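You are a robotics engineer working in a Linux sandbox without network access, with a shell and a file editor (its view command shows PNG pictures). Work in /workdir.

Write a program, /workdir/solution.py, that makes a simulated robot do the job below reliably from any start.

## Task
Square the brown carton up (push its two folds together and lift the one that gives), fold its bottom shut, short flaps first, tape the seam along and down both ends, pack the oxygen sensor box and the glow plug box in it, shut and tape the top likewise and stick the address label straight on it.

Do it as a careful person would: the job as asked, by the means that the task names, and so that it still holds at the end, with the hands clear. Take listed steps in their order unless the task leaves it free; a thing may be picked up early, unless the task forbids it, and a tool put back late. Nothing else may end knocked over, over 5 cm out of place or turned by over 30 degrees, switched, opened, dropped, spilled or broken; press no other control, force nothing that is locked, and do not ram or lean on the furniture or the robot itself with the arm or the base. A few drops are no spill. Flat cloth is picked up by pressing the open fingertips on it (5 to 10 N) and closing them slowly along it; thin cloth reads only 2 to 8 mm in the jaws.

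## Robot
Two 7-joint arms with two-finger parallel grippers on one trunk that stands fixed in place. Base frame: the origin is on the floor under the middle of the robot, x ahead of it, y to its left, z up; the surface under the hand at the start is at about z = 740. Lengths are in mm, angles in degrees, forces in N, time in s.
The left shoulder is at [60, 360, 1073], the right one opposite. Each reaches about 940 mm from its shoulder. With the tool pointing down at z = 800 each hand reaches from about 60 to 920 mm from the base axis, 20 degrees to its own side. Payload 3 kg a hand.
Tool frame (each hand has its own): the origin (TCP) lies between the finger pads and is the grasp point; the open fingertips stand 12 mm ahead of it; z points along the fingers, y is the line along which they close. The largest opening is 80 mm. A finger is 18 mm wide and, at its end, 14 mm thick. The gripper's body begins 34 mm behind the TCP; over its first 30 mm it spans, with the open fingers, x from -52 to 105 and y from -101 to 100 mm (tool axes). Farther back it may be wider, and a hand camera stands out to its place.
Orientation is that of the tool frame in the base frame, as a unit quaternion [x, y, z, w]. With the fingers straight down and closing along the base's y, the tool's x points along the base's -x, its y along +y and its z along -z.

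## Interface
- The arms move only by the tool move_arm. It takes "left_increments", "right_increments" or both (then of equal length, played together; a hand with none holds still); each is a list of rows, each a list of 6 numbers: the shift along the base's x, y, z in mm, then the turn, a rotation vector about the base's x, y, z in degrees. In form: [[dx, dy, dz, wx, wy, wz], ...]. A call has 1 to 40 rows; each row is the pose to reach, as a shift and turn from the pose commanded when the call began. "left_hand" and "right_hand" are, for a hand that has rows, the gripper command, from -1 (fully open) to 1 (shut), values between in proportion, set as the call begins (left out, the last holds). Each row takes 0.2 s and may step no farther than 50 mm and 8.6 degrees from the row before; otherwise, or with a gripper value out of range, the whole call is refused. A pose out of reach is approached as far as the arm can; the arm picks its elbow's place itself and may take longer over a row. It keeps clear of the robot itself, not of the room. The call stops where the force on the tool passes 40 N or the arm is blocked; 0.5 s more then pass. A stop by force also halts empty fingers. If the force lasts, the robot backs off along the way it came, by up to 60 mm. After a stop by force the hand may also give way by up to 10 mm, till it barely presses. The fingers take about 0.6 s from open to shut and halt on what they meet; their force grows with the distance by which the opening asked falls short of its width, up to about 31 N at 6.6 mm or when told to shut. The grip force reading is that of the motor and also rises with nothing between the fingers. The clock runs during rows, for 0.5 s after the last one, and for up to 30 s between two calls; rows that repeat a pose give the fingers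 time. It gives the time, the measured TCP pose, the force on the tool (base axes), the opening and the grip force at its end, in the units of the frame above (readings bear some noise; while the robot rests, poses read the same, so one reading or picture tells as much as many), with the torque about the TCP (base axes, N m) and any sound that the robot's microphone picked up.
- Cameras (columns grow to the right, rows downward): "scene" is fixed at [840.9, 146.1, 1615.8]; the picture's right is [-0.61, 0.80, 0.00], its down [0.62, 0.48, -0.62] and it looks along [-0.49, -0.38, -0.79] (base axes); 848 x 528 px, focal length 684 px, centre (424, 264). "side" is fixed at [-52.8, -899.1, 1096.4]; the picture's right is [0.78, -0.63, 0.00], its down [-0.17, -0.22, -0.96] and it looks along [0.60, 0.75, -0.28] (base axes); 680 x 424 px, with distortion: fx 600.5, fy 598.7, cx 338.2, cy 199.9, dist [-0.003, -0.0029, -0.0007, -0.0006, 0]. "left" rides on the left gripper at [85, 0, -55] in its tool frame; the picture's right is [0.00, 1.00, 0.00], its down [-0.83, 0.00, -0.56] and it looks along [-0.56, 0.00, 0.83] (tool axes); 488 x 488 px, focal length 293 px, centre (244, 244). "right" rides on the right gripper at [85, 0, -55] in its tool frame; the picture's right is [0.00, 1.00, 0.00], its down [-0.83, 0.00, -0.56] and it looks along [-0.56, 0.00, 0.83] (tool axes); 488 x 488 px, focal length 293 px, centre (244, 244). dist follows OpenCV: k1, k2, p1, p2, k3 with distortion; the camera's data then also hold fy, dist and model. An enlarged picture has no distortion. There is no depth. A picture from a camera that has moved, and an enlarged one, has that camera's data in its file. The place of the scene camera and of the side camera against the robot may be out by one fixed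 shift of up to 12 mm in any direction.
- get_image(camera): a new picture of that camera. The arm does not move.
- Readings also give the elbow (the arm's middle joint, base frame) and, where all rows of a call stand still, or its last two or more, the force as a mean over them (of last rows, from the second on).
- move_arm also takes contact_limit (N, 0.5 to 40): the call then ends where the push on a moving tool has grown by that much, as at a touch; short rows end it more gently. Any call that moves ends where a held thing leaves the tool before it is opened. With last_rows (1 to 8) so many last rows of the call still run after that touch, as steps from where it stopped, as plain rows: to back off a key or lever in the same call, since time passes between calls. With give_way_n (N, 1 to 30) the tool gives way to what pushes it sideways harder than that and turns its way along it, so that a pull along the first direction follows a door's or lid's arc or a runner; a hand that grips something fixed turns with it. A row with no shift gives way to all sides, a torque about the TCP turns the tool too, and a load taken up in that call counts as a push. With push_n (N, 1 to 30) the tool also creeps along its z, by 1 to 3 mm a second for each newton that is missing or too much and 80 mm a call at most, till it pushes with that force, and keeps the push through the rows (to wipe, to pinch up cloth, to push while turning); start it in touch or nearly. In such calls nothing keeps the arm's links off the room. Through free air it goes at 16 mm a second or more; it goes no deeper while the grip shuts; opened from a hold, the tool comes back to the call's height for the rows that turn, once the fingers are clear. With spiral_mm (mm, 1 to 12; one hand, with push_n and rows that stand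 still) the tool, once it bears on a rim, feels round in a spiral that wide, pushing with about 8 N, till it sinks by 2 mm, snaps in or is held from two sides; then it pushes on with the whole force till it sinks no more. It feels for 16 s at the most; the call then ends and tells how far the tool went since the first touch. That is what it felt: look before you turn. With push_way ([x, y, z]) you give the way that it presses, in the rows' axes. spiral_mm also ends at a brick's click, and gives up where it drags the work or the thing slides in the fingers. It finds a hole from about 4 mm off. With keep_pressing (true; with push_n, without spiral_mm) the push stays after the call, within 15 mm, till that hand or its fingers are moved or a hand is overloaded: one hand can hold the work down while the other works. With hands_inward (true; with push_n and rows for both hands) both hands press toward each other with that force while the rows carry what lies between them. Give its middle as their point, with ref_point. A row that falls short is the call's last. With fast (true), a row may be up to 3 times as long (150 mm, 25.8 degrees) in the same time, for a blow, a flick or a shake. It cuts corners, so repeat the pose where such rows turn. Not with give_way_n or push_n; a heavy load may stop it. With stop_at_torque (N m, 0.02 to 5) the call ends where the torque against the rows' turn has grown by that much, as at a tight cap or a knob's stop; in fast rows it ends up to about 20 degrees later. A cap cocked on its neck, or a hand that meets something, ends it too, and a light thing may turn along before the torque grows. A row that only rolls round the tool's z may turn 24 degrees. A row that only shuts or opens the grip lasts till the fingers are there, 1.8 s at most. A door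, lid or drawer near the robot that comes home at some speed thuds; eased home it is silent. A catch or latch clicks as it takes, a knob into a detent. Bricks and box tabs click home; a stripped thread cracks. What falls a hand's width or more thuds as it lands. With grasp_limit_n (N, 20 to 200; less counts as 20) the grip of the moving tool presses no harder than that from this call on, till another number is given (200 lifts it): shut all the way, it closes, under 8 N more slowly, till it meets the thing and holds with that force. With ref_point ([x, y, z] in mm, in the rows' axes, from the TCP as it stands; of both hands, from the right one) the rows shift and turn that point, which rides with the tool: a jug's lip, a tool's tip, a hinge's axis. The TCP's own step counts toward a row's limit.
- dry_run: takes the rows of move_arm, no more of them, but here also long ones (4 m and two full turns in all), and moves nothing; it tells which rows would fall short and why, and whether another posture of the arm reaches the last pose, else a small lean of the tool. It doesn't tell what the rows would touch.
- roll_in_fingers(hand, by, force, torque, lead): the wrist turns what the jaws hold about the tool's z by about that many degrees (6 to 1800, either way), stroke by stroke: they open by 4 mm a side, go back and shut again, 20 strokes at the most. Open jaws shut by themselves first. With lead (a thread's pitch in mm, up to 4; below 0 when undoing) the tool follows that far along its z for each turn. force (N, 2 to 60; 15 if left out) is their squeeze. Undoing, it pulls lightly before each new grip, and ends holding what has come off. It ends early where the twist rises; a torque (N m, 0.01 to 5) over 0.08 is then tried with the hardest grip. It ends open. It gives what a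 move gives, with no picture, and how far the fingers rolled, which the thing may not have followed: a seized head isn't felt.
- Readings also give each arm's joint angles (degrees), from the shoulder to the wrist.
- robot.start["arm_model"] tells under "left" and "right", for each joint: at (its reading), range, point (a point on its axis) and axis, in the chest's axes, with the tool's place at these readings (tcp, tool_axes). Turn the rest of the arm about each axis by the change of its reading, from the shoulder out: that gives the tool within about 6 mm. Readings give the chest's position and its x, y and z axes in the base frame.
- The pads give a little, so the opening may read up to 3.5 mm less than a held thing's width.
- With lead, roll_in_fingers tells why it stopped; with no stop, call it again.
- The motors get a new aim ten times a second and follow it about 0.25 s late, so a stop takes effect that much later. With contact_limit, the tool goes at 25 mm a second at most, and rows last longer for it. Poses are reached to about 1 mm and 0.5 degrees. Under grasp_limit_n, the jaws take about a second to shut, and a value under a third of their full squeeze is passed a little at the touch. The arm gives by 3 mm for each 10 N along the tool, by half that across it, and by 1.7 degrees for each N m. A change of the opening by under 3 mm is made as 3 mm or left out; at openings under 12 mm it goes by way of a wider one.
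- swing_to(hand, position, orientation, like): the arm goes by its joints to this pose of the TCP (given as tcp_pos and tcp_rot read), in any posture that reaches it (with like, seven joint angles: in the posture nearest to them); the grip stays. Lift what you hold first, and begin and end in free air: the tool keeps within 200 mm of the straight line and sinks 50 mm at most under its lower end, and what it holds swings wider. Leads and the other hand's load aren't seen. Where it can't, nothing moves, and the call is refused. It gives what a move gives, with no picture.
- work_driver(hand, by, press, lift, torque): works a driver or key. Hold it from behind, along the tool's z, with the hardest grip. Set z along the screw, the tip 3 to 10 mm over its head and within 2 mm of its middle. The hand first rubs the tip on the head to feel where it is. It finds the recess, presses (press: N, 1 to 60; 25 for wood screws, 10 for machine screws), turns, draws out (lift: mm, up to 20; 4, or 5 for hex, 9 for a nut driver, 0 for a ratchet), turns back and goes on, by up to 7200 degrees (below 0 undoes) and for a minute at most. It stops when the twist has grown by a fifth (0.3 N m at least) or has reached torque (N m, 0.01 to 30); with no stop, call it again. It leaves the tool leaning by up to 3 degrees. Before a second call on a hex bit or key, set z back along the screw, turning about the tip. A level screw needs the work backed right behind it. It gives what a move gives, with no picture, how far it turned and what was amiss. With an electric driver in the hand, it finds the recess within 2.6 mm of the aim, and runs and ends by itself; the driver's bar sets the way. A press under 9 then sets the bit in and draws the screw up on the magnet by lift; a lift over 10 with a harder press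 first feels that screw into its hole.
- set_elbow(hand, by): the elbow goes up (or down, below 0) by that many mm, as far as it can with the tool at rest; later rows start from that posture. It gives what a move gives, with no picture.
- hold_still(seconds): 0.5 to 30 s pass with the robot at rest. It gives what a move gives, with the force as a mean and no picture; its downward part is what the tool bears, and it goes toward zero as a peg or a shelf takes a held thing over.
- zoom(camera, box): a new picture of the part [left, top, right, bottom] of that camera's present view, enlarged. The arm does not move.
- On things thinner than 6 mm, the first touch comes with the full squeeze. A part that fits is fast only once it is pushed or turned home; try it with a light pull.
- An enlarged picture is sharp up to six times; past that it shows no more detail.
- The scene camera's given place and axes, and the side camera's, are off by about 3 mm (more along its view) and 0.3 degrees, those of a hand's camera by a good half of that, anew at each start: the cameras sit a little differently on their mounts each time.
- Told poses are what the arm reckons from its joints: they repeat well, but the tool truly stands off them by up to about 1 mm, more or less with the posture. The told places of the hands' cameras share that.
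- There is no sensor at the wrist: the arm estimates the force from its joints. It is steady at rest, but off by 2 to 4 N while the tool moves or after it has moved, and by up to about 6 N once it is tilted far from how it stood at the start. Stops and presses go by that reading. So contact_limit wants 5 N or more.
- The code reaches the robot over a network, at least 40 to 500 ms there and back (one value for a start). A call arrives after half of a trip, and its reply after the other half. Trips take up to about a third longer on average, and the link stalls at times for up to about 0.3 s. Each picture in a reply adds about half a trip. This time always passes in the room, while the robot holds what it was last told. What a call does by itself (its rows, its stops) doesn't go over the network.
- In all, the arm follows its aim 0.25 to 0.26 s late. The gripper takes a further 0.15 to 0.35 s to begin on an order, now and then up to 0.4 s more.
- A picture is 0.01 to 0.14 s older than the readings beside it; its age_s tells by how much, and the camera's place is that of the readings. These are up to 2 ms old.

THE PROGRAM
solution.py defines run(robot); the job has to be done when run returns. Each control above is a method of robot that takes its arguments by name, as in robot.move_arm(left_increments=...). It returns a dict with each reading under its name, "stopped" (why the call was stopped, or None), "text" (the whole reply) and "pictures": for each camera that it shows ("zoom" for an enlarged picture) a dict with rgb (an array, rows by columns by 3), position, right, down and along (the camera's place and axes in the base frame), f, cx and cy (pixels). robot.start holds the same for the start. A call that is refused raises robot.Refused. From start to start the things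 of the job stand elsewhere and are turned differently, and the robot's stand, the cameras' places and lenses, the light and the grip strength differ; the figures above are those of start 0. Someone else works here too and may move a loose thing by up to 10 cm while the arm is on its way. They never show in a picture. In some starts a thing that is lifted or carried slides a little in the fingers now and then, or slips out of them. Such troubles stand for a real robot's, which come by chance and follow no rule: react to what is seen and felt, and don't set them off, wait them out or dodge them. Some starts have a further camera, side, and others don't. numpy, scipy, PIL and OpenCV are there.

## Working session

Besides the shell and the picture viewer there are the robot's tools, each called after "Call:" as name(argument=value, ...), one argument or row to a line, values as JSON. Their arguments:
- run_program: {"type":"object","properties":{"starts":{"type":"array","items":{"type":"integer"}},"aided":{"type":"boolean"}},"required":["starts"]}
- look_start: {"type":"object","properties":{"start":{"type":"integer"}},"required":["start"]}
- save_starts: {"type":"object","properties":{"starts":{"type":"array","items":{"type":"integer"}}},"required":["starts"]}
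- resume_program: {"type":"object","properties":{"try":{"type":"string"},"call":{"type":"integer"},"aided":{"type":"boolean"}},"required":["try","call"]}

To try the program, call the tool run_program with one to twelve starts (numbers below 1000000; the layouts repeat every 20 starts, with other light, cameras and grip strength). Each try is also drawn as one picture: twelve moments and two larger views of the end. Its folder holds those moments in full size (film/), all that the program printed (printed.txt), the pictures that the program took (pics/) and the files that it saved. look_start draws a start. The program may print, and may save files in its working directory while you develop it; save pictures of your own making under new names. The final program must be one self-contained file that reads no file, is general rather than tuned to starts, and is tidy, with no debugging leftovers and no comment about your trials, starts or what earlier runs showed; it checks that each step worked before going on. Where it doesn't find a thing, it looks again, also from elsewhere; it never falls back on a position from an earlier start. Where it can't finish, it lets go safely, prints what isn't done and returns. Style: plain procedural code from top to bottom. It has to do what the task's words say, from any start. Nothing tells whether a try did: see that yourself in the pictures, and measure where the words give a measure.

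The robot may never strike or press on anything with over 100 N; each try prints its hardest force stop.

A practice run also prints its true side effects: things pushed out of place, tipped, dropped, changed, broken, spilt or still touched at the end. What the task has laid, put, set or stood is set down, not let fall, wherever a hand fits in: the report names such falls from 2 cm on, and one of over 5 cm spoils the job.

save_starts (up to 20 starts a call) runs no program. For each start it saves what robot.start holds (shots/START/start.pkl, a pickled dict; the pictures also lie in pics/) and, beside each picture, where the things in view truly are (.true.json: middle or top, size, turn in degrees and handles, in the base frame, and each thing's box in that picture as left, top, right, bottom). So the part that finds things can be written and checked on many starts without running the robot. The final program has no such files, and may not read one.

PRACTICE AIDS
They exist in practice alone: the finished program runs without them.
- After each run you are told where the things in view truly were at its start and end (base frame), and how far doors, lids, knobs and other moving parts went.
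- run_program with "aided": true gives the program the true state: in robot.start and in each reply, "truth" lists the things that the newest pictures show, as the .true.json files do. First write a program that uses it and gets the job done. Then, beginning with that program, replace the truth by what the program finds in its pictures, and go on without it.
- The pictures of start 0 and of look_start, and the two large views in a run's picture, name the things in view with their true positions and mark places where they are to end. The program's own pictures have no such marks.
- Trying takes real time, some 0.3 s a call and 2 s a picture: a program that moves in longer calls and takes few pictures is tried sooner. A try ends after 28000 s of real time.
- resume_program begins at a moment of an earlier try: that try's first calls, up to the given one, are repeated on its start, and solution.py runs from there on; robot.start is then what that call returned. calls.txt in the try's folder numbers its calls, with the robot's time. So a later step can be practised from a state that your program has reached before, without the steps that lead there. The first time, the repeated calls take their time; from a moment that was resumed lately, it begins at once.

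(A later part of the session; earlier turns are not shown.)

```bash
cd /workdir && cat src/3_strokes.py
```

```text
# ------------------------------------------------------------------ the carton and the strokes that work it
# The carton's frame lies in the middle of its walls, x along the seam and z toward the end that is worked on.
BOARD = 3.5
LENGTH, WIDTH, FLAP = 240.0, 170.0, 86.0
HALF = np.array([LENGTH / 2 + BOARD, WIDTH / 2 + BOARD, 52.3])     # outside, when shut
SHORT_HINGE = np.array([(LENGTH + BOARD) / 2, 0, 46.0])
LONG_HINGE = np.array([0, (WIDTH + BOARD) / 2, 50.0])
RIM = 137.0                                                       # the height of open flaps
OPEN = np.array([HALF[0], HALF[1], RIM])
TIP, PAD = 12.0, 14.0                                             # a finger's reach past the TCP and its thickness

# The tape gun's frame lies in the middle of its outline, x toward the nose and z along the roll's axle.
ROLLER, ROLLER_RADIUS = np.array([141.5, -50.5, 0]), 12.0
ROLL, ROLL_RADIUS = np.array([36.0, 9.0, 0]), 53.5
GUN_RESTS = {'plate down': shift(Z * 29), 'plate up': shift(Z * 27) @ turn(Y, -3) @ turn(X, 180),
             'on its roll': shift(Z * 50) @ turn(Y, -21) @ turn(X, -90), 'on its back': shift(Z * 45) @ turn(Y, 7) @ turn(X, 90)}
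GUN = np.array([(x, -16.5, 0, 16) for x in range(-140, -20, 25)] + [(105, -35, -10, 24), (141.5, -50.5, 14, 13), (141.5, -50.5, -14, 13)]
               + [(36 + 26 * cos(a), 9 + 26 * sin(a), 0, 33) for a in range(0, 360, 60)], float)
GUN_GRIP = shift((-39, -16.5, 2)) @ turn(Y, -17) @ tool((0, 0, 0), -Z, -X)      # the hand leans toward the end of the handle
GUN_PICK = GUN_RESTS['plate down'] @ GUN_GRIP
GUN_LOAD = np.column_stack([apply(np.linalg.inv(GUN_GRIP), GUN[:, :3]), GUN[:, 3]])

# A box's frame lies under its middle, x along it.
BOX_GRIPS = np.array([shift((x, 0, 31 + abs(roll) / 6)) @ turn(X, roll) @ tool((0, 0, 0), -Z, X)
                      for roll in (0, 10, -10, 18, -18) for x in (-22, -16, -36)])        # the plainest first
BOX_LOAD = np.array([(x, 0, 11, 30) for x in (-22, 7, 37, 66)], float)

LABEL_LENGTH, LABEL_WIDTH, FEEDER_HEIGHT = 114.0, 76.0, 75.0
LABEL_OFFSET = -26.0                                              # from the middle of the feeder to that of the label
LABEL_PLACE = np.array([0, -41, HALF[2]])                         # on one long flap
LABEL_LOAD = np.array([(x, 0, z, 24) for x in (-18, 18) for z in (30, 65, 95)], float)


def corners(low, high):
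    return np.array(list(itertools.product(*zip(low, high))), float)


def paired(rows):
    """Paths for both hands from rows of (left, right) poses."""
    return dict(zip(HANDS, map(list, zip(*rows))))


def pressing(middle, spot, camera):
    """The fingertips of both hands come down on a face, on either side of its middle."""
    return {h: [tool(middle + np.multiply(spot, SIDE[h]) + Z * (up + TIP), -Z, camera * SIDE[h]) for up in (170, 50, 9, 5)] for h in HANDS}


def flat_press():
    """A lying carton's frame is under the wall that stays down, x toward the left fold."""
    return pressing((-WIDTH / 2, 0, 2 * BOARD), (115, 0, 0), X)


def shut_press(height):
    return pressing(Z * (height + HALF[2]), (80, 66, 0), Y)


def drift(angle):
    """How far the carton is pushed to the right as it opens, which keeps its left wall off the left hand."""
    return np.interp(angle, [15, 55, 90], [0, 30, 100])


def fold_poses(angle, squeeze):
    """Fingers at the two folds of a carton opened by an angle.

    The left wall rises against the back of the left hand; at last the right hand leans over till its back lies on the top."""
    fold = LENGTH / 2 - drift(angle)
    left = turn(Y, np.interp(angle, [60, 100], [0, 18])) @ tool((0, 0, TIP), -Z, X)
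    left = raised(left, 2 - apply(left, np.array([[9, 0, TIP]]))[0, 2])
    back = apply(left, np.array([(-9, 0, TIP), (-52, 0, -46), (-52, 0, -81)]))
    wall = (np.maximum(back[:, 2] - BOARD, 0) * -cos(angle) + BOARD) / sin(angle)
    reach = max(BOARD * sin(angle) - back[0, 0], *(wall - back[:, 0])[1:])
    lean = np.interp(angle, [25, 70, 100], [0, 30, 48])
    out, down = np.array([-cos(lean), 0, sin(lean)]), np.array([-sin(lean), 0, -cos(lean)])
    corner = np.array([fold - LENGTH - WIDTH * cos(angle), 0, BOARD + WIDTH * sin(angle)])
    skin = BOARD * max(sin(angle - lean), sin(lean)) - squeeze
    return shift(X * (fold + reach - squeeze)) @ left, tool(corner + down * (7.4 - TIP) + out * (skin + 9), down, out)


def squaring(angle=2, squeeze=10.0):
    """Down beside the folds, squeeze, and lift the right fold until the walls stand."""
    angles = [angle] + [a for a in (5, 8, 14, *range(20, 101, 10)) if a > angle + 2]
    rows = [[raised(T, z) for T in fold_poses(angle, -7)] for z in (200, 70, 0)]
    return paired(rows + [fold_poses(a, np.interp(a, [8, 20, 40], [squeeze, 3, 0.7])) for a in angles])


def overbending():
    """Board springs back, so the walls are pushed on well past square and eased back."""
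    there = [fold_poses(a, 0.7)[1] for a in (100, 109, 118, 127, 135)]
    back = [shift(X * (drift(a) - drift(90))) @ fold_poses(a, -2.5)[1] for a in (130, 120, 110, 100, 90, 80)]
    return {'right': there + back + [shift(way) @ back[-1] for way in ((-30, 0, 50), (-50, 0, 150))]}


def trimming(angle):
    """Fingertips on the top of the lying carton draw it over the wall below."""
    top = WIDTH + 2 * BOARD + TIP
    return {'right': [tool((x, 0, top + up), -Z, -X) for x, up in ((-40, 120), (-40, 25), (-40, -1.5), (WIDTH * cos(angle) - 40, -1.5),
                                                                   (WIDTH * cos(angle) - 40, 25), (-40, 120))]}


def tips_on_walls(axis, spot, camera, clear):
    """Flat fingertips on two opposite walls, or that far clear of them."""
    return [tool(spot + axis * side * (HALF @ axis + TIP + clear), -axis * side, camera) for side in (1, -1)]


def carried(start, end, lift, outline, count=6):
    """Frames from start to end that keep the lowest corner of the outline just over the table."""
    frames = [blend(start, end, part) for part in np.linspace(0, 1, count)]
    floor = apply(start, outline)[:, 2].min()
    return [raised(T, floor + lift - apply(T, outline)[:, 2].min()) for T in frames] + [end]


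def rolling(start, end, axis, spot, camera, outline):
    """Squeeze two walls between the fingertips, roll the carton from start to end in the air and let go."""
    def hold(frame, clear, up=0):
        return [raised(frame @ T, up) for T in tips_on_walls(axis, spot, camera, clear)]
    rows = [hold(start, 35, 200), hold(start, 20), hold(start, 4), hold(start, -3.5)]
    rows += [hold(frame, -3.5) for frame in carried(start, end, 12, outline)]
    return paired(rows + [hold(end, 8), hold(end, 15, 70), hold(end, 40, 220)])


def standing_up(start, end):
    """From lying on a long wall to standing bottom up."""
    lying = start @ shift(Z * HALF[1]) @ turn(X, -90)
    return rolling(lying, end @ shift(Z * RIM), X, np.array([0, -55, 10]), Z - Y, corners(-OPEN, OPEN))


def on_end(frame):
    return frame @ shift(Z * HALF[0]) @ turn(Y, 90)


def turning_on_end(start, end):
    """From standing bottom up to standing on a short wall, the open top toward the robot."""
    return rolling(start @ shift(Z * RIM), on_end(end), Y, np.array([-45, 0, 0]), Z - X, corners(-OPEN, HALF))


def carrying(start, end, flap, offset, spread, skew=0.0, bent=(0, 0)):
    """Pinch the two long flaps, carry the carton from start to end, squaring it on the way, and bend the flaps outward."""
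    def hold(frame, up=0, bends=(0, 0), askew=0.0):
        poses = []
        for s, side in ((1, flap), (-1, -flap)):
            hinge = LONG_HINGE * (1, side, 1) + (s * offset + side * LONG_HINGE[1] * sin(askew), 0, up)
            poses.append(frame @ shift(hinge) @ turn(X, side * bends[side < 0]) @ tool(Z * (FLAP - 13), -Z, X * s * offset))
        return poses
    rows = [hold(start, up, np.clip(bent, -20, 20).tolist(), skew) for up in (120, 45, 0)]
    rows += [hold(frame, 10) for frame in (start, blend(start, end, 0.5), end)] + [hold(end)]
    rows += [hold(end, 0, (bend, bend)) for bend in (-16, -32, -12)] if spread else []
    return paired(rows + [hold(end, 120, (-12 * spread,) * 2)])


def pinching(spread=False):
    return carrying(np.eye(4), np.eye(4), 1, 80, spread)


def flap_point(hinge, outward, angle, radius):
    """A point on the outer face of a flap that is folded in by an angle."""
    return hinge + (Z * cos(angle) - outward * sin(angle)) * radius + (outward * cos(angle) + Z * sin(angle)) * BOARD / 2


def short_flap_folding(camera):
    """One finger of each open hand takes a short flap far past flat, so that it springs back to flat."""
    def poses(angle, radius, up=0):
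        reach = 40 + (PAD if angle <= 90 else 0)
        return [tool(flap_point(SHORT_HINGE * (s, 1, 1), X * s, angle, radius) + (reach * s, -33 * camera, TIP + up), -Z, Y * camera)
                for s in (1, -1)]
    rows = [poses(-14, 62, 140), poses(-14, 62, 45)] + [poses(a, 62) for a in (-14, 0, 15, 30, 45, 60, 75, 90)]
    rows += [poses(a, r) for a, r in ((105, 46), (120, 42), (135, 39), (150, 38), (177, 38), (140, 40), (115, 40), (91, 40))]
    return paired(rows + [poses(91, 40, 40), poses(91, 40, 200)])


def long_flap_folding():
    def poses(angle, up=0):
        lean = np.interp(angle, [0, 90], [8, 25])
        both = []
        for s in (1, -1):
            T = tool((0, 0, 0), -Z * cos(lean) - Y * s * sin(lean), Y * s)
            face = Y * s * cos(angle) + Z * sin(angle)
            edges = apply(T, np.array([(-9, 0, TIP), (9, 0, TIP)]))
            point = flap_point(LONG_HINGE * (1, s, 1), Y * s, angle, 56) + (25 * s, 0, up)
            both.append(shift(point - edges[0] + face * max(0, (edges[0] - edges[1]) @ face)) @ T)
        return both
    rows = [poses(-32, 140), poses(-32, 55)] + [poses(a) for a in (-32, -15, 0, 15, 30, 45, 60, 75, 95, 70, 50, 30)]
    return paired(rows + [poses(10, 130)])


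def gun_at(x, height, lean):
    """The hand that holds the gun with its roller over the seam at x, the handle leaning the way it goes, toward -x."""
    return shift((x, 0, HALF[2] + height)) @ tool((0, 0, 0), -Y, X * sin(lean) - Z * cos(lean)) @ shift(-ROLLER) @ GUN_GRIP


def holding(x, height, y=0.0, camera=180.0):
    """The fingertips on both long flaps."""
    return tool((x, y, HALF[2] + TIP + height), -Z, (cos(camera), sin(camera), 0))


def taping():
    """The legs of laying the tape up one end, along the seam and down the other, as (left hand's keys, gun's keys).

    The left hand holds the carton ahead of the gun, makes way for it and then holds behind it.
    The gun yields in the fingers, so its way lies well inside the walls."""
    return {'start': ([(-90, 110)], [(160, 70, 0)]),
            'astride': ([(-90, 25)], []),
            'hold': ([(-90, -6)], []),
            'to wall': ([], [(148, -47, 0)]),
            'up': ([], [(125, -47, 0), (125, -3, 0), (127, 9, 0), (119, 17, 0), (117, 17, 0)]),
            'on top': ([], [(117, 9.5, 0)]),
            'first part': ([], [(76, 9.5, -5), (35, 9.5, -10)]),
            'make way': ([(-90, 45), (-90, 90, 220, 110)], []),
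            'second part': ([], [(5, 9, 2), (-25, 8.5, 13), (-55, 8, 25)]),
            'come back': ([(70, 90, 220, 40), (70, 20, 50, 40)], []),
            'hold again': ([(70, -6, 50, 40)], []),
            'third part': ([], [(-88, 8, 27), (-119, 8.5, 30)]),
            'down': ([], [(-132, 12, 44), (-140, 5, 58), (-139, -5, 58), (-127, -9, 58), (-127, -42, 58)]),
            'cut': ([], [(-131, -42, 41)]),
            'leave': ([(70, 30, 50, 40), (70, 110, 70, 40)], [(-165, -30, 41), (-165, 70, 30)])}


def taping_paths():
    rows = [[None, None]]
    for holds, guns in taping().values():
        for hold, gun in itertools.zip_longest(holds, guns):
            rows.append([holding(*hold) if hold else rows[-1][0], gun_at(*gun) if gun else rows[-1][1]])
    return dict(reversed(paired(rows[1:]).items()))


def righting():
    """The left hand pinches the upper flap of the carton that stands on a short wall, and tips it onto its bottom."""
    start, end = on_end(np.eye(4)), shift((50, 0, HALF[2])) @ turn(Y, 180)
    grip = tool((-SHORT_HINGE[0], 30, -128), Z * cos(25) - Y * sin(25), Y)
    off = [grip @ shift((0, 0, -back)) for back in (40, 70)]
    tipping = [T @ grip for T in carried(start, end, 0, corners(-OPEN, HALF), 10)[:-1]]
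    return {'left': [raised(start @ off[1], 170), start @ off[1], start @ off[0]] + tipping + [end @ off[0], raised(end @ off[1], 70)]}


def picking(grip, hand):
    return {hand: [raised(grip, z) for z in (230, 70, 0)]}


def toppling(rest):
    """The fingers push the top of the roll, which tips a gun that stands on edge onto its plate."""
    roll, axle = apply(GUN_RESTS[rest], ROLL), GUN_RESTS[rest][:3, 2]
    return {'right': [tool(roll + axle * side + Z * up, -Z, axle) for side, up in ((65, 260), (65, 130), (65, 45), (-28, 45), (-28, 200))]}


def turning_over(goal):
    """Lifted by the end of its handle in a light grip, a gun that lies plate up swivels between the pads until it hangs.

    It is swung past the plumb line, stood on its nose and laid down on its plate at the goal."""
    def grip(x, z, lean):
        return shift((x, 16.5, z)) @ turn(Y, lean) @ tool((0, 0, 0), -Z, -X)
    lifting = [grip(x, z, -17) for x, z in ((-135, 260), (-135, 100), (-135, 28), (-115, 130), (-55, 230), (20, 330))]
    arc = [grip(-145 + 280 * cos(a), 29 + 280 * sin(a), min(45, a)) for a in (55, 40, 25, 12, 3, 0)]
    laying = [grip(-20, 330, lean) for lean in (-17, 45)] + arc + [raised(arc[-1], 200)]
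    return {'right': lifting + [goal @ turn(Z, 180) @ T for T in laying]}


def packing(floor, camera=1):
    """A box goes in across the seam, into the middle, where the short flaps miss it. The hand only just fits between the long walls."""
    return picking(shift((0, -7 * camera, floor - HALF[2])) @ turn(Z, 90 * camera) @ BOX_GRIPS[0], 'left')


def pitched(point, pitch):
    return tool(point, X * cos(pitch) - Z * sin(pitch), Y)


def peeling():
    """Scoop up the end of the label that sticks out of the feeder, and draw it off."""
    end = np.array([LABEL_OFFSET - LABEL_LENGTH / 2, 0, FEEDER_HEIGHT])
    points = (-50, 0, 180), (-40, 0, 70), (-30, 0, 0), (2, 0, 0), (8, 0, 12), (9, 0, 22), (3, 0, 45), (-25, 0, 110), (-50, 0, 180)
    return {'right': [pitched(end + p, 47) for p in points]}


def labelling():
    """The free end goes down first, then the middle; the left hand holds the carton while the fingers peel off."""
    def back(pitch):
        return Z * sin(pitch) - X * cos(pitch)
    far = LABEL_PLACE + X * LABEL_LENGTH / 2
    rows = [pitched(far + back(rest) * 76 + back(pitch) * 33 + Z * up, pitch) for pitch, rest, up in
            ((47, 57, 120), (47, 57, 25), (47, 57, 15), (47, 50, -1), (50, 35, -1), (55, 20, -1), (62, 0, 1))]
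    rows += [shift(way) @ rows[-1] for way in ((-12, 0, -6), (-50, 0, -6), (-60, 0, 130))]
    steady = [tool((95, 62, HALF[2] + TIP + up), -Z, Y) for up in [150, 20] + [-2] * 7 + [150]]
    return {'right': rows, 'left': steady}


def smoothing():
    """The fingertips press the label down, from the end that was laid first."""
    ways = [(44, 90)] + [(x, up) for x in (44, 22, 0, -22, -44) for up in (8, -3, 8)] + [(-44, 130)]
    return {'right': [tool(LABEL_PLACE + (x, 0, TIP + up), -Z, -X) for x, up in ways]}
```

```bash
cd /workdir && sed -n 1,330p src/5_steps.py
```

```text
# ------------------------------------------------------------------ choosing where to work
def rim_points(half, middle=(0, 0)):
    sides = np.linspace(-1, 1, 9)
    return np.array([(middle[0] + half[0] * a, middle[1] + half[1] * b, 12) for a in sides for b in sides if max(abs(a), abs(b)) == 1])


def best_place(azimuths, strokes, means, footprint, support, height=0.0, loads={}):
    """The place near the carton where it stands free and the arms can play all the strokes, and the one that brings it there."""
    here = world['carton']
    grid = itertools.product(range(320, 721, 20), range(-380, 1, 25), azimuths)
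    frames = np.array([here] + [place(*figures) for figures in grid])
    cost = np.linalg.norm(frames[:, :3, 3] - here[:3, 3], axis=1) / 150 + np.linalg.norm(twist(here, frames), axis=1) / 60
    away = np.arange(len(frames)) > 0
    cost += 1.5 * away
    rooms = [clearance(apply(blend(np.broadcast_to(here, frames.shape), frames, part), footprint), 0, ('carton',)) for part in (0.25, 0.5, 0.75, 1)]
    cost += lack(np.min(rooms[:3], axis=0), 10) + lack(rooms[3], 25)
    feet = apply(frames, support)
    cost += lack((feet[..., 0] - world['edge'][0] - world['edge'][1] * feet[..., 1]).min(axis=1), 20)
    frames = frames @ shift(Z * height)
    for paths in strokes:
        for poses in at(frames, paths).values():
            alive = cost < 30
            cost[alive] += lack(clearance(apply(poses[:, alive], HAND[:, :3]), HAND[:, 3], ('carton',)).min(axis=0), 12) / 2
    for paths in [*strokes, means]:
        alive = np.argsort(cost)[:700]
        alive = alive[cost[alive] < cost[alive[0]] + 25]
        frames, cost, away = frames[alive], cost[alive], away[alive]
        cost += rehearse(at(frames, paths), loads=loads if paths is strokes[0] else {})[0] * (away | (paths is not means))
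    return frames[cost.argmin()] @ shift(-Z * height)


# ------------------------------------------------------------------ the steps
def at_height(paths, height):
    return {h: [raised(T, height) for T in path] for h, path in paths.items()}


def find_lying():
    return find_carton('lying'), world['figures'][0]


def find_standing(height):
    """The frame in the middle of the standing carton's walls."""
    return raised(find_carton('bottom up' if height == RIM else 'upright'), height)


def note_flaps(short, long):
    note_carton(world['carton'], world['stance'], short, short, long, long, 0)


def approach(frame, paths, **how):
    """Bring the hands to the start of a stroke on the carton, and see that it has not been moved meanwhile."""
    take_up(frame, paths, **how)
    views = [photo(h) for h in paths if not bot[h, 'busy'] and reading(h, 'opening') > 75]
    if carton_has_moved(views):
        raise Trouble('the carton has been moved')


def first_look():
    views = survey(*FINDERS)
    guesses = [(*(p[:2] + np.array([cos(a), sin(a)]) * WIDTH / 2), a) for p in patches(views, 'brown', 0, 30000) for a in range(10, 180, 20)]
    if not guesses:
        raise Trouble('could not find the carton')
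    note_carton(place(*fit_carton(views, lambda: lying_shape(2), guesses, ())[0]), 'lying', 2)


def slide(paths, end):
    """Press on the carton with both hands and slide it over the table."""
    start = world['carton']
    approach(start, paths)
    stroke(start, paths, slice(1, 2), speed=150, opening=50)
    stroke(start, paths, slice(2, 3))
    stroke(start, paths, slice(3, 4), speed=10)
    move({h: [bot[h]] * 4 for h in HANDS}, push_n=7)
    move({h: [end @ np.linalg.inv(start) @ bot[h]] for h in HANDS}, swivel=12, push_n=7)
    stroke(end, paths, slice(1, None, -1), speed=100)
    note_carton(end, world['stance'], *world['figures'])


def open_walls(frame, angle):
    frame = frame @ shift(X * drift(angle))
    paths, further = squaring(angle, min(10 + 1.3 * bot['failures'], 12.6)), overbending()
    approach(frame, paths)
    stroke(frame, paths, slice(1, 2), speed=150, opening=40)
    stroke(frame, paths, slice(2, 3), speed=40)
    stroke(frame, paths, slice(3, 4), speed=15)
    if angle < 8:
        stroke(frame, paths, slice(4, 9), speed=30)
        if np.linalg.norm(reading('right', 'force')) > 18:
            stroke(frame, paths, slice(7, 1, -1), speed=30)
            raise Trouble('the carton tilted and did not open')
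    stroke(frame, paths, slice(9 if angle < 8 else 4, None), speed=40)
    for _ in range(2):
        nudge(['right'], Z * 0, push_n=18, push_way=[0, 0, -1], keep_pressing=True)
    move({'left': [frame @ shift(way) @ paths['left'][-1] for way in ((20, 0, 10), (50, 0, 90), (130, 0, 240))]}, speed=100)
    bot['right'] = frame @ further['right'][0]
    stroke(frame, further, slice(1, 3), speed=35, push_n=15, push_way=[0, 0, -1])
    stroke(frame, further, slice(3, 5), speed=12, push_n=15, push_way=[0, 0, -1])
    call('hold_still', seconds=10 if angle < 8 else 30)
    stroke(frame, further, slice(5, -2), speed=20)
    stroke(frame, further, slice(-2, None), speed=100)
    note_carton(frame @ shift(-X * drift(90)), 'lying', 90)


def square_up():
    frame, angle = find_lying()
    if angle < 8:
        angle, squared = 2, shift(-X * drift(90))
        flat = rim_points(((LENGTH + WIDTH) / 2, RIM), (-WIDTH / 2, 0))
        strokes = [squaring(), overbending(), standing_up(squared, squared)]
        goal = best_place(np.arange(67.5, 121, 7.5), strokes, flat_press(), flat, rim_points((LENGTH / 2, 70)))
        if apart(frame, goal) > 1:
            slide(flat_press(), goal)
            frame = find_lying()[0]
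    if angle < 87:
        open_walls(frame, angle)
        frame, angle = find_lying()
    for _ in range(3):
        if 1.2 < abs(angle - 90) < 15:
            paths = trimming(angle)
            approach(frame, paths)
            stroke(frame, paths, slice(1, 2), speed=120, opening=40)
            stroke(frame, paths, slice(2, 5), speed=15)
            stroke(frame, paths, slice(5, None), speed=120)
            frame, angle = find_lying()
    if abs(angle - 90) > 3:
        raise Trouble('the walls stand at %.0f degrees' % angle)


def roll(paths):
    approach(np.eye(4), paths)
    move({h: p[1] for h, p in paths.items()}, speed=80, opening=45)
    stroke(np.eye(4), paths, slice(2, 3))
    stroke(np.eye(4), paths, slice(3, 4), speed=15)
    stroke(np.eye(4), paths, slice(4, -4), speed=75, swivel=20)
    stroke(np.eye(4), paths, slice(-4, -2), speed=25)
    stroke(np.eye(4), paths, slice(-2, None), speed=100)


def stand_bottom_up():
    if bot['failures']:
        find_carton('lying', 'bottom up')
    if world['stance'] == 'lying':
        paths = standing_up(np.eye(4), np.eye(4))
        end = best_place(np.arange(67.5, 121, 7.5), [at_height(pinching(), RIM)], paths, rim_points(HALF), rim_points(HALF))
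        roll(standing_up(world['carton'], end))
        note_carton(end, 'bottom up', 0, 0, 0, 0, 0)
        find_carton('bottom up', 'lying')
    if world['stance'] == 'lying':
        raise Trouble('the carton still lies on its side')


def carry(end, height, spread):
    *bent, skew = world['figures'][2:]
    def lay_out(option):
        return carrying(raised(world['carton'], height), raised(end, height), *option, spread, skew if abs(skew) > 2 else 0, bent)
    paths = lay_out(easiest(list(itertools.product((1, -1), (85, 62, 100, -85))), lay_out))
    approach(np.eye(4), paths)
    stroke(np.eye(4), paths, slice(1, 2), speed=120, opening=80)
    feel_way(np.eye(4), paths, slice(2, 3))
    close_on(HANDS, 'a flap', 1.5, 8)
    stroke(np.eye(4), paths, slice(3, 6), speed=60, swivel=20)
    stroke(np.eye(4), paths, slice(6, -1), speed=25, swivel=15)
    note_carton(end, world['stance'], *world['figures'])
    jaws(HANDS, 80)
    stroke(np.eye(4), paths, slice(-1, None), speed=120)


def spread_long_flaps(height, *further):
    """Bring the carton to where the short flaps can be folded, and bend the long ones out of the hands' way."""
    if bot['failures']:
        find_standing(height)
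    strokes = [short_flap_folding(1), pinching(True), *further]
    carry(best_place(np.arange(40, 76, 5), strokes, pinching(), rim_points(HALF), rim_points(HALF), height), height, True)


def fold_short_flaps(height):
    if bot['failures']:
        spread_long_flaps(height)
    frame, paths = find_standing(height), short_flap_folding(1)
    approach(frame, paths)
    stroke(frame, paths, slice(1, 2), speed=120, opening=80)
    stroke(frame, paths, slice(2, 10))
    flat = {h: reading(h, 'force') for h in HANDS}
    stroke(frame, paths, slice(10, 15), speed=20)
    pushes = [(flat[h] - reading(h, 'force')) @ frame[:3, 0] * SIDE[h] for h in HANDS]
    call('hold_still', seconds=1 + 3 * bot['failures'])
    stroke(frame, paths, slice(15, -1), speed=30)
    stroke(frame, paths, slice(-1, None), speed=150)
    if min(pushes) < 3:
        raise Trouble('a finger missed its short flap')
    find_standing(height)
    note_carton(world['carton'], world['stance'], 90, 90, *world['figures'][2:])


def fold_long_flaps(height):
    """Bring the carton to where it can be taped, and fold."""
    if bot['failures']:
        fold_short_flaps(height)
    goal = best_place(np.arange(7, 43, 3.5), [taping_paths(), long_flap_folding()], pinching(), rim_points(HALF), rim_points((90, 50)),
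                      height, {'right': GUN_LOAD})
    if apart(goal, world['carton']) > 1:
        carry(goal, height, False)
    frame, paths = find_standing(height), long_flap_folding()
    approach(frame, paths)
    stroke(frame, paths, slice(1, 2), speed=120, opening=80)
    feel_way(frame, paths, slice(2, 9), 18)
    stroke(frame, paths, slice(9, 11), speed=20)
    call('hold_still', seconds=6)
    stroke(frame, paths, slice(11, -1), speed=30)
    stroke(frame, paths, slice(-1, None), speed=150)
    note_flaps(90, 50)


def come_over(name, paths):
    """Bring the open hand over a thing, and lower as long as its camera shows the thing where it was; gives the thing's frame."""
    (hand, poses), = paths.items()
    for _ in range(4):
        take_up(world[name], paths, ignore=(name,))
        jaws([hand], 80)
        for row in range(2):
            expected = world[name]
            stroke(expected, paths, slice(row, row + 1), speed=120)
            found = FINDERS[name]([photo(hand)])
            if found is None or apart(found @ poses[2], expected @ poses[2]) > 20:
                break
            world[name] = blend(expected, found, 0.5) if row else found
        else:
            return world[name]
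        stroke(expected, paths, slice(1), speed=120)
        if found is None:
            survey(name)
        else:
            world[name] = found
    raise Trouble('could not get over the ' + name)


def pick_up(hand, name, load, pose, home):
    """Note what the hand now holds and where it belongs, and lift it from the pose."""
    bot[hand, 'busy'], bot[hand, 'load'], bot[hand, 'home'] = name, load, home
    world['blocks'].pop(name, None)
    stroke(np.eye(4), picking(pose, hand), slice(1, None, -1), speed=100)


def release(hand, opening=80):
    jaws([hand], opening, grasp_limit_n=200)
    bot[hand, 'busy'], bot[hand, 'load'] = None, NO_LOAD


def set_down(hand, pose):
    """Lower what the hand holds until it rests at about that pose, let go and rise."""
    move({hand: raised(pose, -8)}, speed=15, contact_limit=7)
    release(hand)
    stroke(np.eye(4), picking(pose, hand), slice(1, None, -1), speed=90)


def put_back(hand):
    name, paths = bot[hand, 'busy'], picking(bot[hand, 'home'], hand)
    take_up(np.eye(4), paths, loads={hand: bot[hand, 'load']}, ignore=())
    move({hand: raised(bot[hand, 'home'], 20)}, speed=90)
    set_down(hand, bot[hand, 'home'])
    found = FINDERS[name]([photo(hand)])
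    if found is not None:
        world[name] = found


def over_gun(paths):
    rest = world['gun rest']
    frame = come_over('tape gun', paths)
    if world['gun rest'] != rest:
        raise Trouble('the tape gun rests another way than it seemed to')
    return frame


def topple_gun():
    paths = toppling(world['gun rest'])
    frame = over_gun(paths)
    world['gun rest'] = None
    feel_way(frame, paths, slice(2, 3), opening=24)
    stroke(frame, paths, slice(3, 4), speed=30)
    stroke(frame, paths, slice(4, None), speed=100, opening=80)
    survey('tape gun')


def turn_gun_over():
    def lay_out(goal):
        return {'right': world['tape gun'] @ turning_over(np.linalg.solve(world['tape gun'], goal))['right']}
    goal = easiest([world['home'] @ turn(Z, a) for a in (0, 180)], lay_out, ignore=('tape gun',))
    over_gun(turning_over(np.linalg.solve(world['tape gun'], goal)))
    paths = lay_out(goal)
    world['gun rest'] = None
    feel_way(np.eye(4), paths, slice(2, 3))
    close_on(['right'], 'the handle', 18, 27, 20)
    stroke(np.eye(4), paths, slice(3, -1))
    release('right')
    stroke(np.eye(4), paths, slice(-1, None), speed=100)
    survey('tape gun')


def take_gun():
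    """A gun that has fallen is first brought to lie on its plate again."""
    if world['gun rest'] is None:
        survey('tape gun')
    if world['gun rest'] in ('on its roll', 'on its back'):
        topple_gun()
    if world['gun rest'] == 'plate up':
        turn_gun_over()
    if world['gun rest'] != 'plate down':
        raise Trouble('the tape gun does not lie on its plate')
    paths = picking(GUN_PICK, 'right')
    frame = over_gun(paths)
    home = world.setdefault('home', frame)
    world['gun rest'] = None
    feel_way(frame, paths, slice(2, 3))
    close_on(['right'], 'the handle', 18, 27)
    pick_up('right', 'tape gun', GUN_LOAD, frame @ GUN_PICK, home @ GUN_PICK)


def bear_down(force):
    """Step the gun down until it presses with a force; gives the reading from before it touched."""
    nudge(['right'], Z * -1, speed=15)
    free, push = reading('right', 'force')[2], 0
    for _ in range(14):
        nudge(['right'], Z * (-2 if push < force - 4 else -1))
        push = reading('right', 'force')[2] - free
        if push > force:
            return free
    raise Trouble('the roller does not meet the carton')
```

```bash
cd /workdir && sed -n 330,600p src/5_steps.py; cat dev/harness.py
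```

```text
def lay_tape(frame):
    legs, slip, sink = taping(), np.eye(4), 0.0

    def play(name, speed, **options):
        holds, guns = legs[name]
        paths = {'left': [holding(*key) for key in holds], 'right': [gun_at(*key) @ slip for key in guns]}
        stroke(frame, {h: path for h, path in paths.items() if path}, speed=speed, **options)

    def roll_on(name):
        """Tape sticks only under a firm push, so the height is set anew after each short stretch."""
        nonlocal sink
        for key in legs[name][1]:
            step = np.clip(0.3 * (9.5 + free - reading('right', 'force')[2]), -2, 2)
            sink += step
            move({'right': [raised(bot['right'], -step), raised(frame @ gun_at(*key) @ slip, -sink)]}, speed=30)
    approach(frame, taping_paths(), loads={'right': GUN_LOAD})
    play('astride', 60, opening=80)
    play('hold', 30, opening=14)
    play('to wall', 80)
    play('up', 25)
    free = bear_down(7)
    slip = np.linalg.solve(frame @ gun_at(*legs['on top'][1][0]), bot['right'])
    roll_on('first part')
    play('make way', 120)
    roll_on('second part')
    play('come back', 100)
    play('hold again', 25)
    roll_on('third part')
    play('down', 25)
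    play('cut', 30, swivel=12)
    play('leave', 80)


def gun_is_home():
    if world['gun rest'] is None:
        survey('tape gun')
    return world['gun rest'] == 'plate down' and apart(world['tape gun'], world['home']) < 30


def tape(height):
    """A strip that has a gap or misses an end is gone over with another."""
    frame, strips = find_standing(height), world['strips']
    while not (strips.get(height) and is_taped(frame)):
        if strips.get(height) == 3:
            print('the tape may not cover all of the seam')
            break
        take_gun()
        lay_tape(frame)
        strips[height] = strips.get(height, 0) + 1
        put_back('right')
        frame = find_standing(height)
    if not gun_is_home():
        take_gun()
        put_back('right')
    if not gun_is_home():
        raise Trouble('the tape gun is not in its place')


def turn_on_end():
    start, here = find_carton('bottom up', 'on end'), np.eye(4)
    if world['stance'] == 'bottom up':
        goal = best_place(np.arange(-10, 21, 5), [turning_on_end(here, here), righting()], shut_press(RIM),
                          rim_points((155, HALF[1]), (18, 0)), rim_points((60, 60)))
        if apart(start, goal) > 1:
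            slide(shut_press(RIM), goal)
            start = find_carton('bottom up')
        roll(turning_on_end(start, goal))
        note_carton(goal, 'on end')
        find_carton('on end', 'bottom up')
    if world['stance'] == 'bottom up':
        raise Trouble('the carton still stands bottom up')


def set_upright():
    if bot['failures']:
        find_carton('on end', 'upright')
    if world['stance'] == 'on end':
        frame, paths = world['carton'], righting()
        approach(frame, paths)
        stroke(frame, paths, slice(1, 3), speed=80, opening=50)
        feel_way(frame, paths, slice(3, 4))
        close_on(['left'], 'the flap', 1.5, 8)
        stroke(frame, paths, slice(4, -2), swivel=15)
        note_carton(frame @ shift(X * 50), 'upright', 0, 0, 0, 0, 0)
        jaws(['left'], 50)
        stroke(frame, paths, slice(-2, None), speed=80)
        find_carton('upright', 'on end')
    if world['stance'] == 'on end':
        raise Trouble('the carton still stands on end')


def box_grip(name):
    """The plainest grip that leaves the hand room beside the box's neighbours, from the end that suits the arm."""
    options = []
    for grips in (BOX_GRIPS, turn(Z, 180) @ BOX_GRIPS):
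        room = clearance(apply(world[name] @ grips, HAND[:, :3]), HAND[:, 3], (name,))
        options.append(grips[np.minimum(room, 15).argmax()])
    return easiest(options, lambda pose: picking(world[name] @ pose, 'left'), ignore=(name,))


def is_packed(name, frame, view):
    """Whether the box's colour fills a good part of its own size inside the carton."""
    (length, width, height), colour = BOXES[name]
    level = shift(Z * (BOARD + height + sum(world['packed'].values()) - HALF[2]))
    inside = corners((-LENGTH / 2, -WIDTH / 2, 0), (LENGTH / 2, WIDTH / 2, 0))
    return share(view, colour, [inside], frame @ level) * LENGTH * WIDTH > 0.3 * length * width


def pack(name):
    length, width, height = BOXES[name][0]
    frame, floor = find_standing(HALF[2]), BOARD + sum(world['packed'].values())
    camera = easiest([1, -1], lambda camera: {h: frame @ p for h, p in packing(floor, camera).items()})
    way_in = packing(floor, camera)
    if bot['failures']:
        take_up(frame, way_in)
        if is_packed(name, frame, photo('left')):
            world['packed'][name] = height
            return
        survey(name)
    pose = box_grip(name)
    box = come_over(name, picking(pose, 'left'))
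    feel_way(box, picking(pose, 'left'), slice(2, 3))
    close_on(['left'], 'the ' + name, height - 5, width + 2, 20)
    held = reading('left', 'opening')
    pick_up('left', name, BOX_LOAD, box @ pose, box @ pose)
    take_up(frame, way_in, loads={'left': BOX_LOAD})
    if move({'left': raised(frame @ way_in['left'][2], 10)}, contact_limit=15):
        raise Trouble('the %s met something on its way in' % name)
    set_down('left', frame @ way_in['left'][2])
    if not is_packed(name, frame, photo('left')):
        raise Trouble('the %s is not where it was put' % name)
    world['packed'][name] = width + height - held


def find_shut():
    return raised(find_carton('shut'), HALF[2])


def take_label():
    paths = peeling()
    feeder = come_over('feeder', paths)
    stroke(feeder, paths, slice(2, 3), opening=36)
    feel_way(feeder, paths, slice(3, 5), speed=20)
    stroke(feeder, paths, slice(5, 6), speed=12, opening=0)
    jaws(['right'], 0)
    stroke(feeder, paths, slice(6, None), speed=40)
    bot['right', 'busy'], bot['right', 'load'] = 'label', LABEL_LOAD
    if share(photo('right'), 'table', [corners((-25, -30, 0), (25, 30, 0))], feeder @ shift((0, 0, FEEDER_HEIGHT))) > 2:
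        release('right')
        raise Trouble('the label is still on the feeder')


def place_for_label():
    find_shut()
    goal = best_place(np.arange(30, 76, 5), [labelling(), smoothing()], shut_press(0), rim_points(HALF), rim_points((90, 50)), HALF[2])
    if apart(goal, world['carton']) > 1:
        slide(shut_press(HALF[2]), goal)
        find_shut()


def stick_label():
    if not bot['right', 'busy']:
        return
    frame, paths = find_shut() if bot['failures'] else raised(world['carton'], HALF[2]), labelling()
    approach(frame, paths, loads={'right': LABEL_LOAD})
    jaws(['left'], 20)
    stroke(frame, paths, slice(1, 2), speed=100)
    stroke(frame, paths, slice(2, 3), speed=25)
    bot['right', 'busy'] = None
    stroke(frame, paths, slice(3, 7), speed=20)
    release('right', 24)
    stroke(frame, paths, slice(7, 9), speed=15)
    stroke(frame, paths, slice(9, None), speed=80)


def smooth_label():
    frame, paths = find_shut() if bot['failures'] else raised(world['carton'], HALF[2]), smoothing()
    approach(frame, paths)
    stroke(frame, paths, slice(1, 2), speed=60, opening=26)
    stroke(frame, paths, slice(2, -1), speed=20)
    stroke(frame, paths, slice(-1, None), speed=100)
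    label = find_label(look(apply(frame, LABEL_PLACE), 330, bot['failures'] % 3), frame)
    if label is None:
        raise Trouble('the label does not show on the carton')
    print('the label lies %.0f degrees off straight' % abs(azimuth(label)))


def let_go():
    """After a trouble: open the hands and draw them back and up; a box or gun that is still held is put back."""
    for h in HANDS:
        bot[h] = measured(h)
        if bot[h, 'busy'] != 'label' and not (bot[h, 'busy'] and reading(h, 'opening') > 15):
            release(h)
    for h in HANDS:
        if bot[h][2, 3] < TABLE + 330:
            back = bot[h] @ shift(Z * (0 if bot[h, 'busy'] else -30))
            try:
                move({h: [back, raised(back, np.clip(TABLE + 330 - back[2, 3], 40, 200))]}, speed=80)
            except Trouble as trouble:
                print('the %s hand drew back only in part: %s' % (h, trouble))
    for h in HANDS:
        if bot[h, 'busy'] not in (None, 'label'):
            put_back(h)


def attempt(step):
    """Every step begins by looking at how things stand, so one that fails is simply begun again."""
    for bot['failures'] in range(7):
        try:
            if bot['failures']:
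                let_go()
            return step()
        except (Trouble, bot['robot'].Refused) as trouble:
            last = trouble
            print('trouble:', trouble)
    raise Trouble(last)


STEPS = [('find the things', first_look),
         ('square the carton', square_up),
         ('stand it bottom up', stand_bottom_up),
         ('open the bottom', lambda: spread_long_flaps(RIM)),
         ('fold the short bottom flaps', lambda: fold_short_flaps(RIM)),
         ('fold the long bottom flaps', lambda: fold_long_flaps(RIM)),
         ('tape the bottom', lambda: tape(RIM)),
         ('turn the carton on end', turn_on_end),
         ('set it upright', set_upright),
         ('open the top', lambda: spread_long_flaps(HALF[2], packing(BOARD))),
         ('pack the oxygen sensor box', lambda: pack('oxygen sensor box')),
         ('pack the glow plug box', lambda: pack('glow plug box')),
         ('fold the short top flaps', lambda: fold_short_flaps(HALF[2])),
         ('fold the long top flaps', lambda: fold_long_flaps(HALF[2])),
         ('tape the top', lambda: tape(HALF[2])),
         ('turn the carton for the label', place_for_label),
         ('take the label', take_label),
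         ('stick the label on', stick_label),
         ('smooth the label', smooth_label)]


def begin(robot):
    bot.update(robot=robot, reply=robot.start, failures=0)
    world.update(blocks={'trunk': [block(np.eye(4), (-400, -130, 0), (-60, 130, 1700))]}, packed={}, strips={})
    load_arms(robot.start)
    for h in HANDS:
        bot[h], bot[h, 'load'], bot[h, 'busy'] = measured(h), NO_LOAD, None


def run(robot):
    begin(robot)
    for done, (name, step) in enumerate(STEPS):
        try:
            attempt(step)
        except Trouble as trouble:
            print('could not %s: %s' % (name, trouble))
            print('not done: ' + ', '.join(name for name, step in STEPS[done:]))
            break
    else:
        print('the carton is packed, taped and labelled')
    try:
        let_go()
        rest(*HANDS)
    except (Trouble, robot.Refused) as trouble:
        print('the hands may not be clear:', trouble)


# ---- development harness
import pickle, time, base64, traceback
np.set_printoptions(precision=1, suppress=True, linewidth=200)
DEV = dict(calls=0, truth={})
class Proxy:
    def __init__(s, r): s.r = r; s.start = r.start; s.Refused = r.Refused
    def __getattr__(s, n):
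        def f(**k):
            r = getattr(s.r, n)(**k)
            DEV['calls'] += 1
            DEV['fresh'] = [x['name'] for x in r.get('truth') or []]
            for x in r.get('truth') or []:
                old = DEV['truth'].get(x['name'])
                if old and x['name'] in (*BOXES, 'red tape gun', 'label feeder', 'leaflet') and not any(bot[h, 'busy'] for h in HANDS) and x['name'] not in world['packed'] and np.linalg.norm(np.subtract(old['centre'], x['centre'])) > 4:
                    log('note MOVED #%d' % DEV['calls'], x['name'], old['centre'], old['yaw'], '->', x['centre'], x['yaw'], x['tilt'])
                DEV['truth'][x['name']] = x
            skip = ('stops so far', 't:', 'left_', 'right_', 'chest', 'left joints allow', 'right joints allow', 'hardest press')
            e = [l[:150] for l in r['text'].split('\n') if l and not l.startswith(skip)] if n in ('move_arm', 'swing_to') else []
            if n in ('move_arm', 'swing_to'):
                log('  #%d %s L%s F%s o%.0f R%s F%s o%.1f %s' % (DEV['calls'], n[:5], np.round(r['left_tcp_pos']), np.round(r['left_force']), r['left_opening'], np.round(r['right_tcp_pos']), np.round(r['right_force']), r['right_opening'], e or ''), (np.round(r['right_wrist_torque'], 1).tolist(), r['right_gripper_force']) if bot['right', 'busy'] else '', near(r), short_truth() if VERBOSE else '')
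            return r
        return f
def log(*a):
    with open('log.txt', 'a') as f: print(*a, file=f)
import builtins
def say(*a):
    log(*a); builtins.print(*a)
def print(*a, file=None):
    builtins.print(*a, file=file) if file else log('note', *a)
def joints_text():
    return ' '.join('%s=%.0f' % (''.join(w[0] for w in n.split()[2:]), x['now']) for n, x in sorted(DEV['truth'].items()) if 'now' in x)
def true_carton():
    t = DEV['truth']; w = [t.get('brown carton' + k) for k in ('', ' back wall')]
    if not all(w): return ''
    return 'true front %s yaw %s tilt %s mid %s' % (w[0]['centre'], w[0]['yaw'], w[0]['tilt'], (np.array(w[0]['centre']) + w[1]['centre']) / 2)
def wrap(name, after):
    inner = globals()[name]
    def f(*a, **k):
        t = time.process_time(); r = inner(*a, **k); after(r, time.process_time() - t, *a); return r
    globals()[name] = f
def fig(T): return None if T is None else np.r_[T[:2, 3], azimuth(T)]
wrap('fit', lambda r, t, *a: log('  fit', r[0], 'q%.2f %.1fs' % (r[1], t)))
wrap('find_carton', lambda r, t, *a: log(' carton', world['stance'], fig(r), np.array(world['figures']), true_carton(), flaps_text()))
wrap('best_place', lambda r, t, *a: log(' place', fig(r), '%.0fs' % t))
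wrap('rehearse', lambda r, t, *a: log('  rehearse n%d best %.1f' % (len(r[0]), r[0].min())))
def after_survey(r, t, *a):
    log(' edge', world['edge'])
    for k, n in (('tape gun', 'red tape gun'), ('feeder', 'label feeder'), ('leaflet', 'leaflet'), *zip(BOXES, BOXES)):
        x = DEV['truth'].get(n, {}); log(' ', k, fig(world.get(k)), 'true', x.get('centre'), x.get('yaw'))
wrap('survey', after_survey)
def upgrade():
    world.setdefault('strips', {})
    for h in HANDS: bot[h, 'busy'] = bot[h, 'busy'] or None
    if 'gun rest' not in world:
        world['gun rest'] = 'plate down'
        for k in ('tape gun', 'home'):
            if world.get(k) is not None: world[k] = place(*figures_of(world[k]))
_find_carton = find_carton
def find_carton(*a):
    old = world['carton']; r = _find_carton(*a); d = np.linalg.norm(old[:3, 3] - r[:3, 3])
    if d > 20: log('note carton off by %.0f' % d)
    return r
_tc = tape_contrast
def tape_contrast(view, frame, along):
    r = _tc(view, frame, along)
    if r.max() > 0: log(' tape', view['hand'], ' '.join('%d' % k for k in 100 * r[::2 if len(r) > 10 else 1]))
    return r
wrap('is_taped', lambda r, t, *a: log('note taped', r))
wrap('find_label', lambda r, t, *a: log('note label', fig(r), DEV['truth'].get('address label', {}).get('centre'), DEV['truth'].get('address label', {}).get('yaw'), true_carton()))
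def run(robot):
    if STATE:
        b, w, DEV['calls'] = pickle.loads(base64.b64decode(STATE)); bot.update(b); world.update(w); upgrade(); bot['robot'] = Proxy(robot)
        if 'left_tcp_pos' in robot.start: bot['reply'] = robot.start
    else: begin(Proxy(robot))
    for i, (name, step) in list(enumerate(STEPS))[FIRST:LAST]:
        b = {k: v for k, v in bot.items() if k != 'robot'}; b['reply'] = {k: v for k, v in b['reply'].items() if k not in ('pictures', 'truth')}
        pickle.dump((b, world, DEV['calls']), open('state%d.pkl' % i, 'wb'))
        log('STEP', i, name, 'call', DEV['calls'], 't', bot['reply']['t'])
        try:
            (attempt(step) if RETRY else step())
        except Exception as e:
            say('FAILED', i, name, repr(e)[:150]); log(traceback.format_exc()); return
    b = {k: v for k, v in bot.items() if k != 'robot'}; b['reply'] = {k: v for k, v in b['reply'].items() if k not in ('pictures', 'truth')}
    pickle.dump((b, world, DEV['calls']), open('state%d.pkl' % (i + 1), 'wb'))
    if LAST > 50: let_go(); rest(*HANDS)
    import resource; say('DONE to', i, 'call', DEV['calls'], 'MB', resource.getrusage(0).ru_maxrss // 1024, 'cpu', int(time.process_time()))
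def enter(robot):
    b, w, DEV['calls'] = pickle.loads(base64.b64decode(STATE)); bot.update(b); world.update(w); upgrade(); bot['robot'] = Proxy(robot)
    if 'left_tcp_pos' in robot.start: bot['reply'] = robot.start
    else: call('hold_still', seconds=0.5)
    for h in HANDS: bot[h] = measured(h)
def show(tag='', names=('lw',)):
    t = DEV['truth'].get('brown carton', {})
    log(tag, 'front', t.get('centre'), t.get('yaw'), 'tilt', t.get('tilt'), [w for w in joints_text().split() if w.split('=')[0] in names])
def zoom_at(cam, at, size, name):
    v = call('get_image', camera=cam)['pictures'][cam]; c = project(v, np.array(at, float)); r = size * v['f'] / ((at - v['position']) @ v['along']) / 2
    z = call('zoom', camera=cam, box=[int(max(0, c[0] - r)), int(max(0, c[1] - r)), int(min(v['rgb'].shape[1], c[0] + r)), int(min(v['rgb'].shape[0], c[1] + r))])
    cv2.imwrite(name + '.png', z['pictures']['zoom']['rgb'][..., ::-1])

def near(r):
    g = gap(*[balls(h, np.array(r[h + '_joint angles']), bot[h, 'load']) for h in HANDS])
    return 'gap%.0f' % g if g < 40 else ''
def short_truth():
    name = {2: 'brown carton inside', 3: 'address label', 4: 'red tape gun'}.get(VERBOSE, 'brown carton')
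    t = DEV['truth'].get(name, {})
    text = '%s %s t%s ' % (np.array(t.get('centre', t.get('top', []))), t.get('yaw'), t.get('tilt')) + ' '.join(w for w in joints_text().split() if VERBOSE < 3 and w[:2] not in ('bw', 'rw') and abs(float(w.split('=')[1])) > 1.9 and abs(float(w.split('=')[1]) - 90) > 1.1)
    if name not in DEV['fresh']: text = '?' + text
    old, DEV['text'] = DEV.get('text'), text
    return '| ' + text if text != old else ''
def flaps_text():
    return ' '.join(w for w in joints_text().split() if w[:2] not in ('bw', 'rw') and abs(float(w.split('=')[1])) > 1 and abs(float(w.split('=')[1]) - 90) > 1.1)
FINDERS['tape gun'] = lambda v: find_gun(v)
wrap('find_gun', lambda r, t, *a: log(' gun', world.get('gun rest'), fig(r), DEV['truth'].get('red tape gun', {}).get('centre'), DEV['truth'].get('red tape gun', {}).get('yaw')))

def inspect_tape(height, tag='i'):
    f=raised(world['carton'],height)
    for k,(x,side,hands) in enumerate(((-123,azimuth(f)+180,['right']),(123,azimuth(f)+40,['left']))):
        h=hands[0]; target=apply(f,np.array([[x*0.8,0,40.]]))[0]
        def lay_out(o): return {h:[camera_pose(target,side+o[0],o[1],o[2])]}
        take_up(np.eye(4),lay_out(easiest([(a,b,c) for a in (0,-25,25,-50) for b in (50,40) for c in (260,330)],lay_out,ignore=())),ignore=())
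        jaws([h],80); v=photo(h); cv2.imwrite('%s%d.png'%(tag,k),v['rgb'][...,::-1])

_travel=travel
def travel(goals):
    direct=[[(h, goals[h]) for h in order] for order in itertools.permutations(goals)]
    r=max(room_on_way(l) for l in direct)
    if r<15: log('note direct room %.0f'%r)
    _travel(goals)

FINDERS['feeder'] = lambda v: find_feeder(v)
wrap('find_feeder', lambda r, t, *a: log(' feeder', fig(r), DEV['truth'].get('label feeder', {}).get('centre'), DEV['truth'].get('label feeder', {}).get('yaw')))
```

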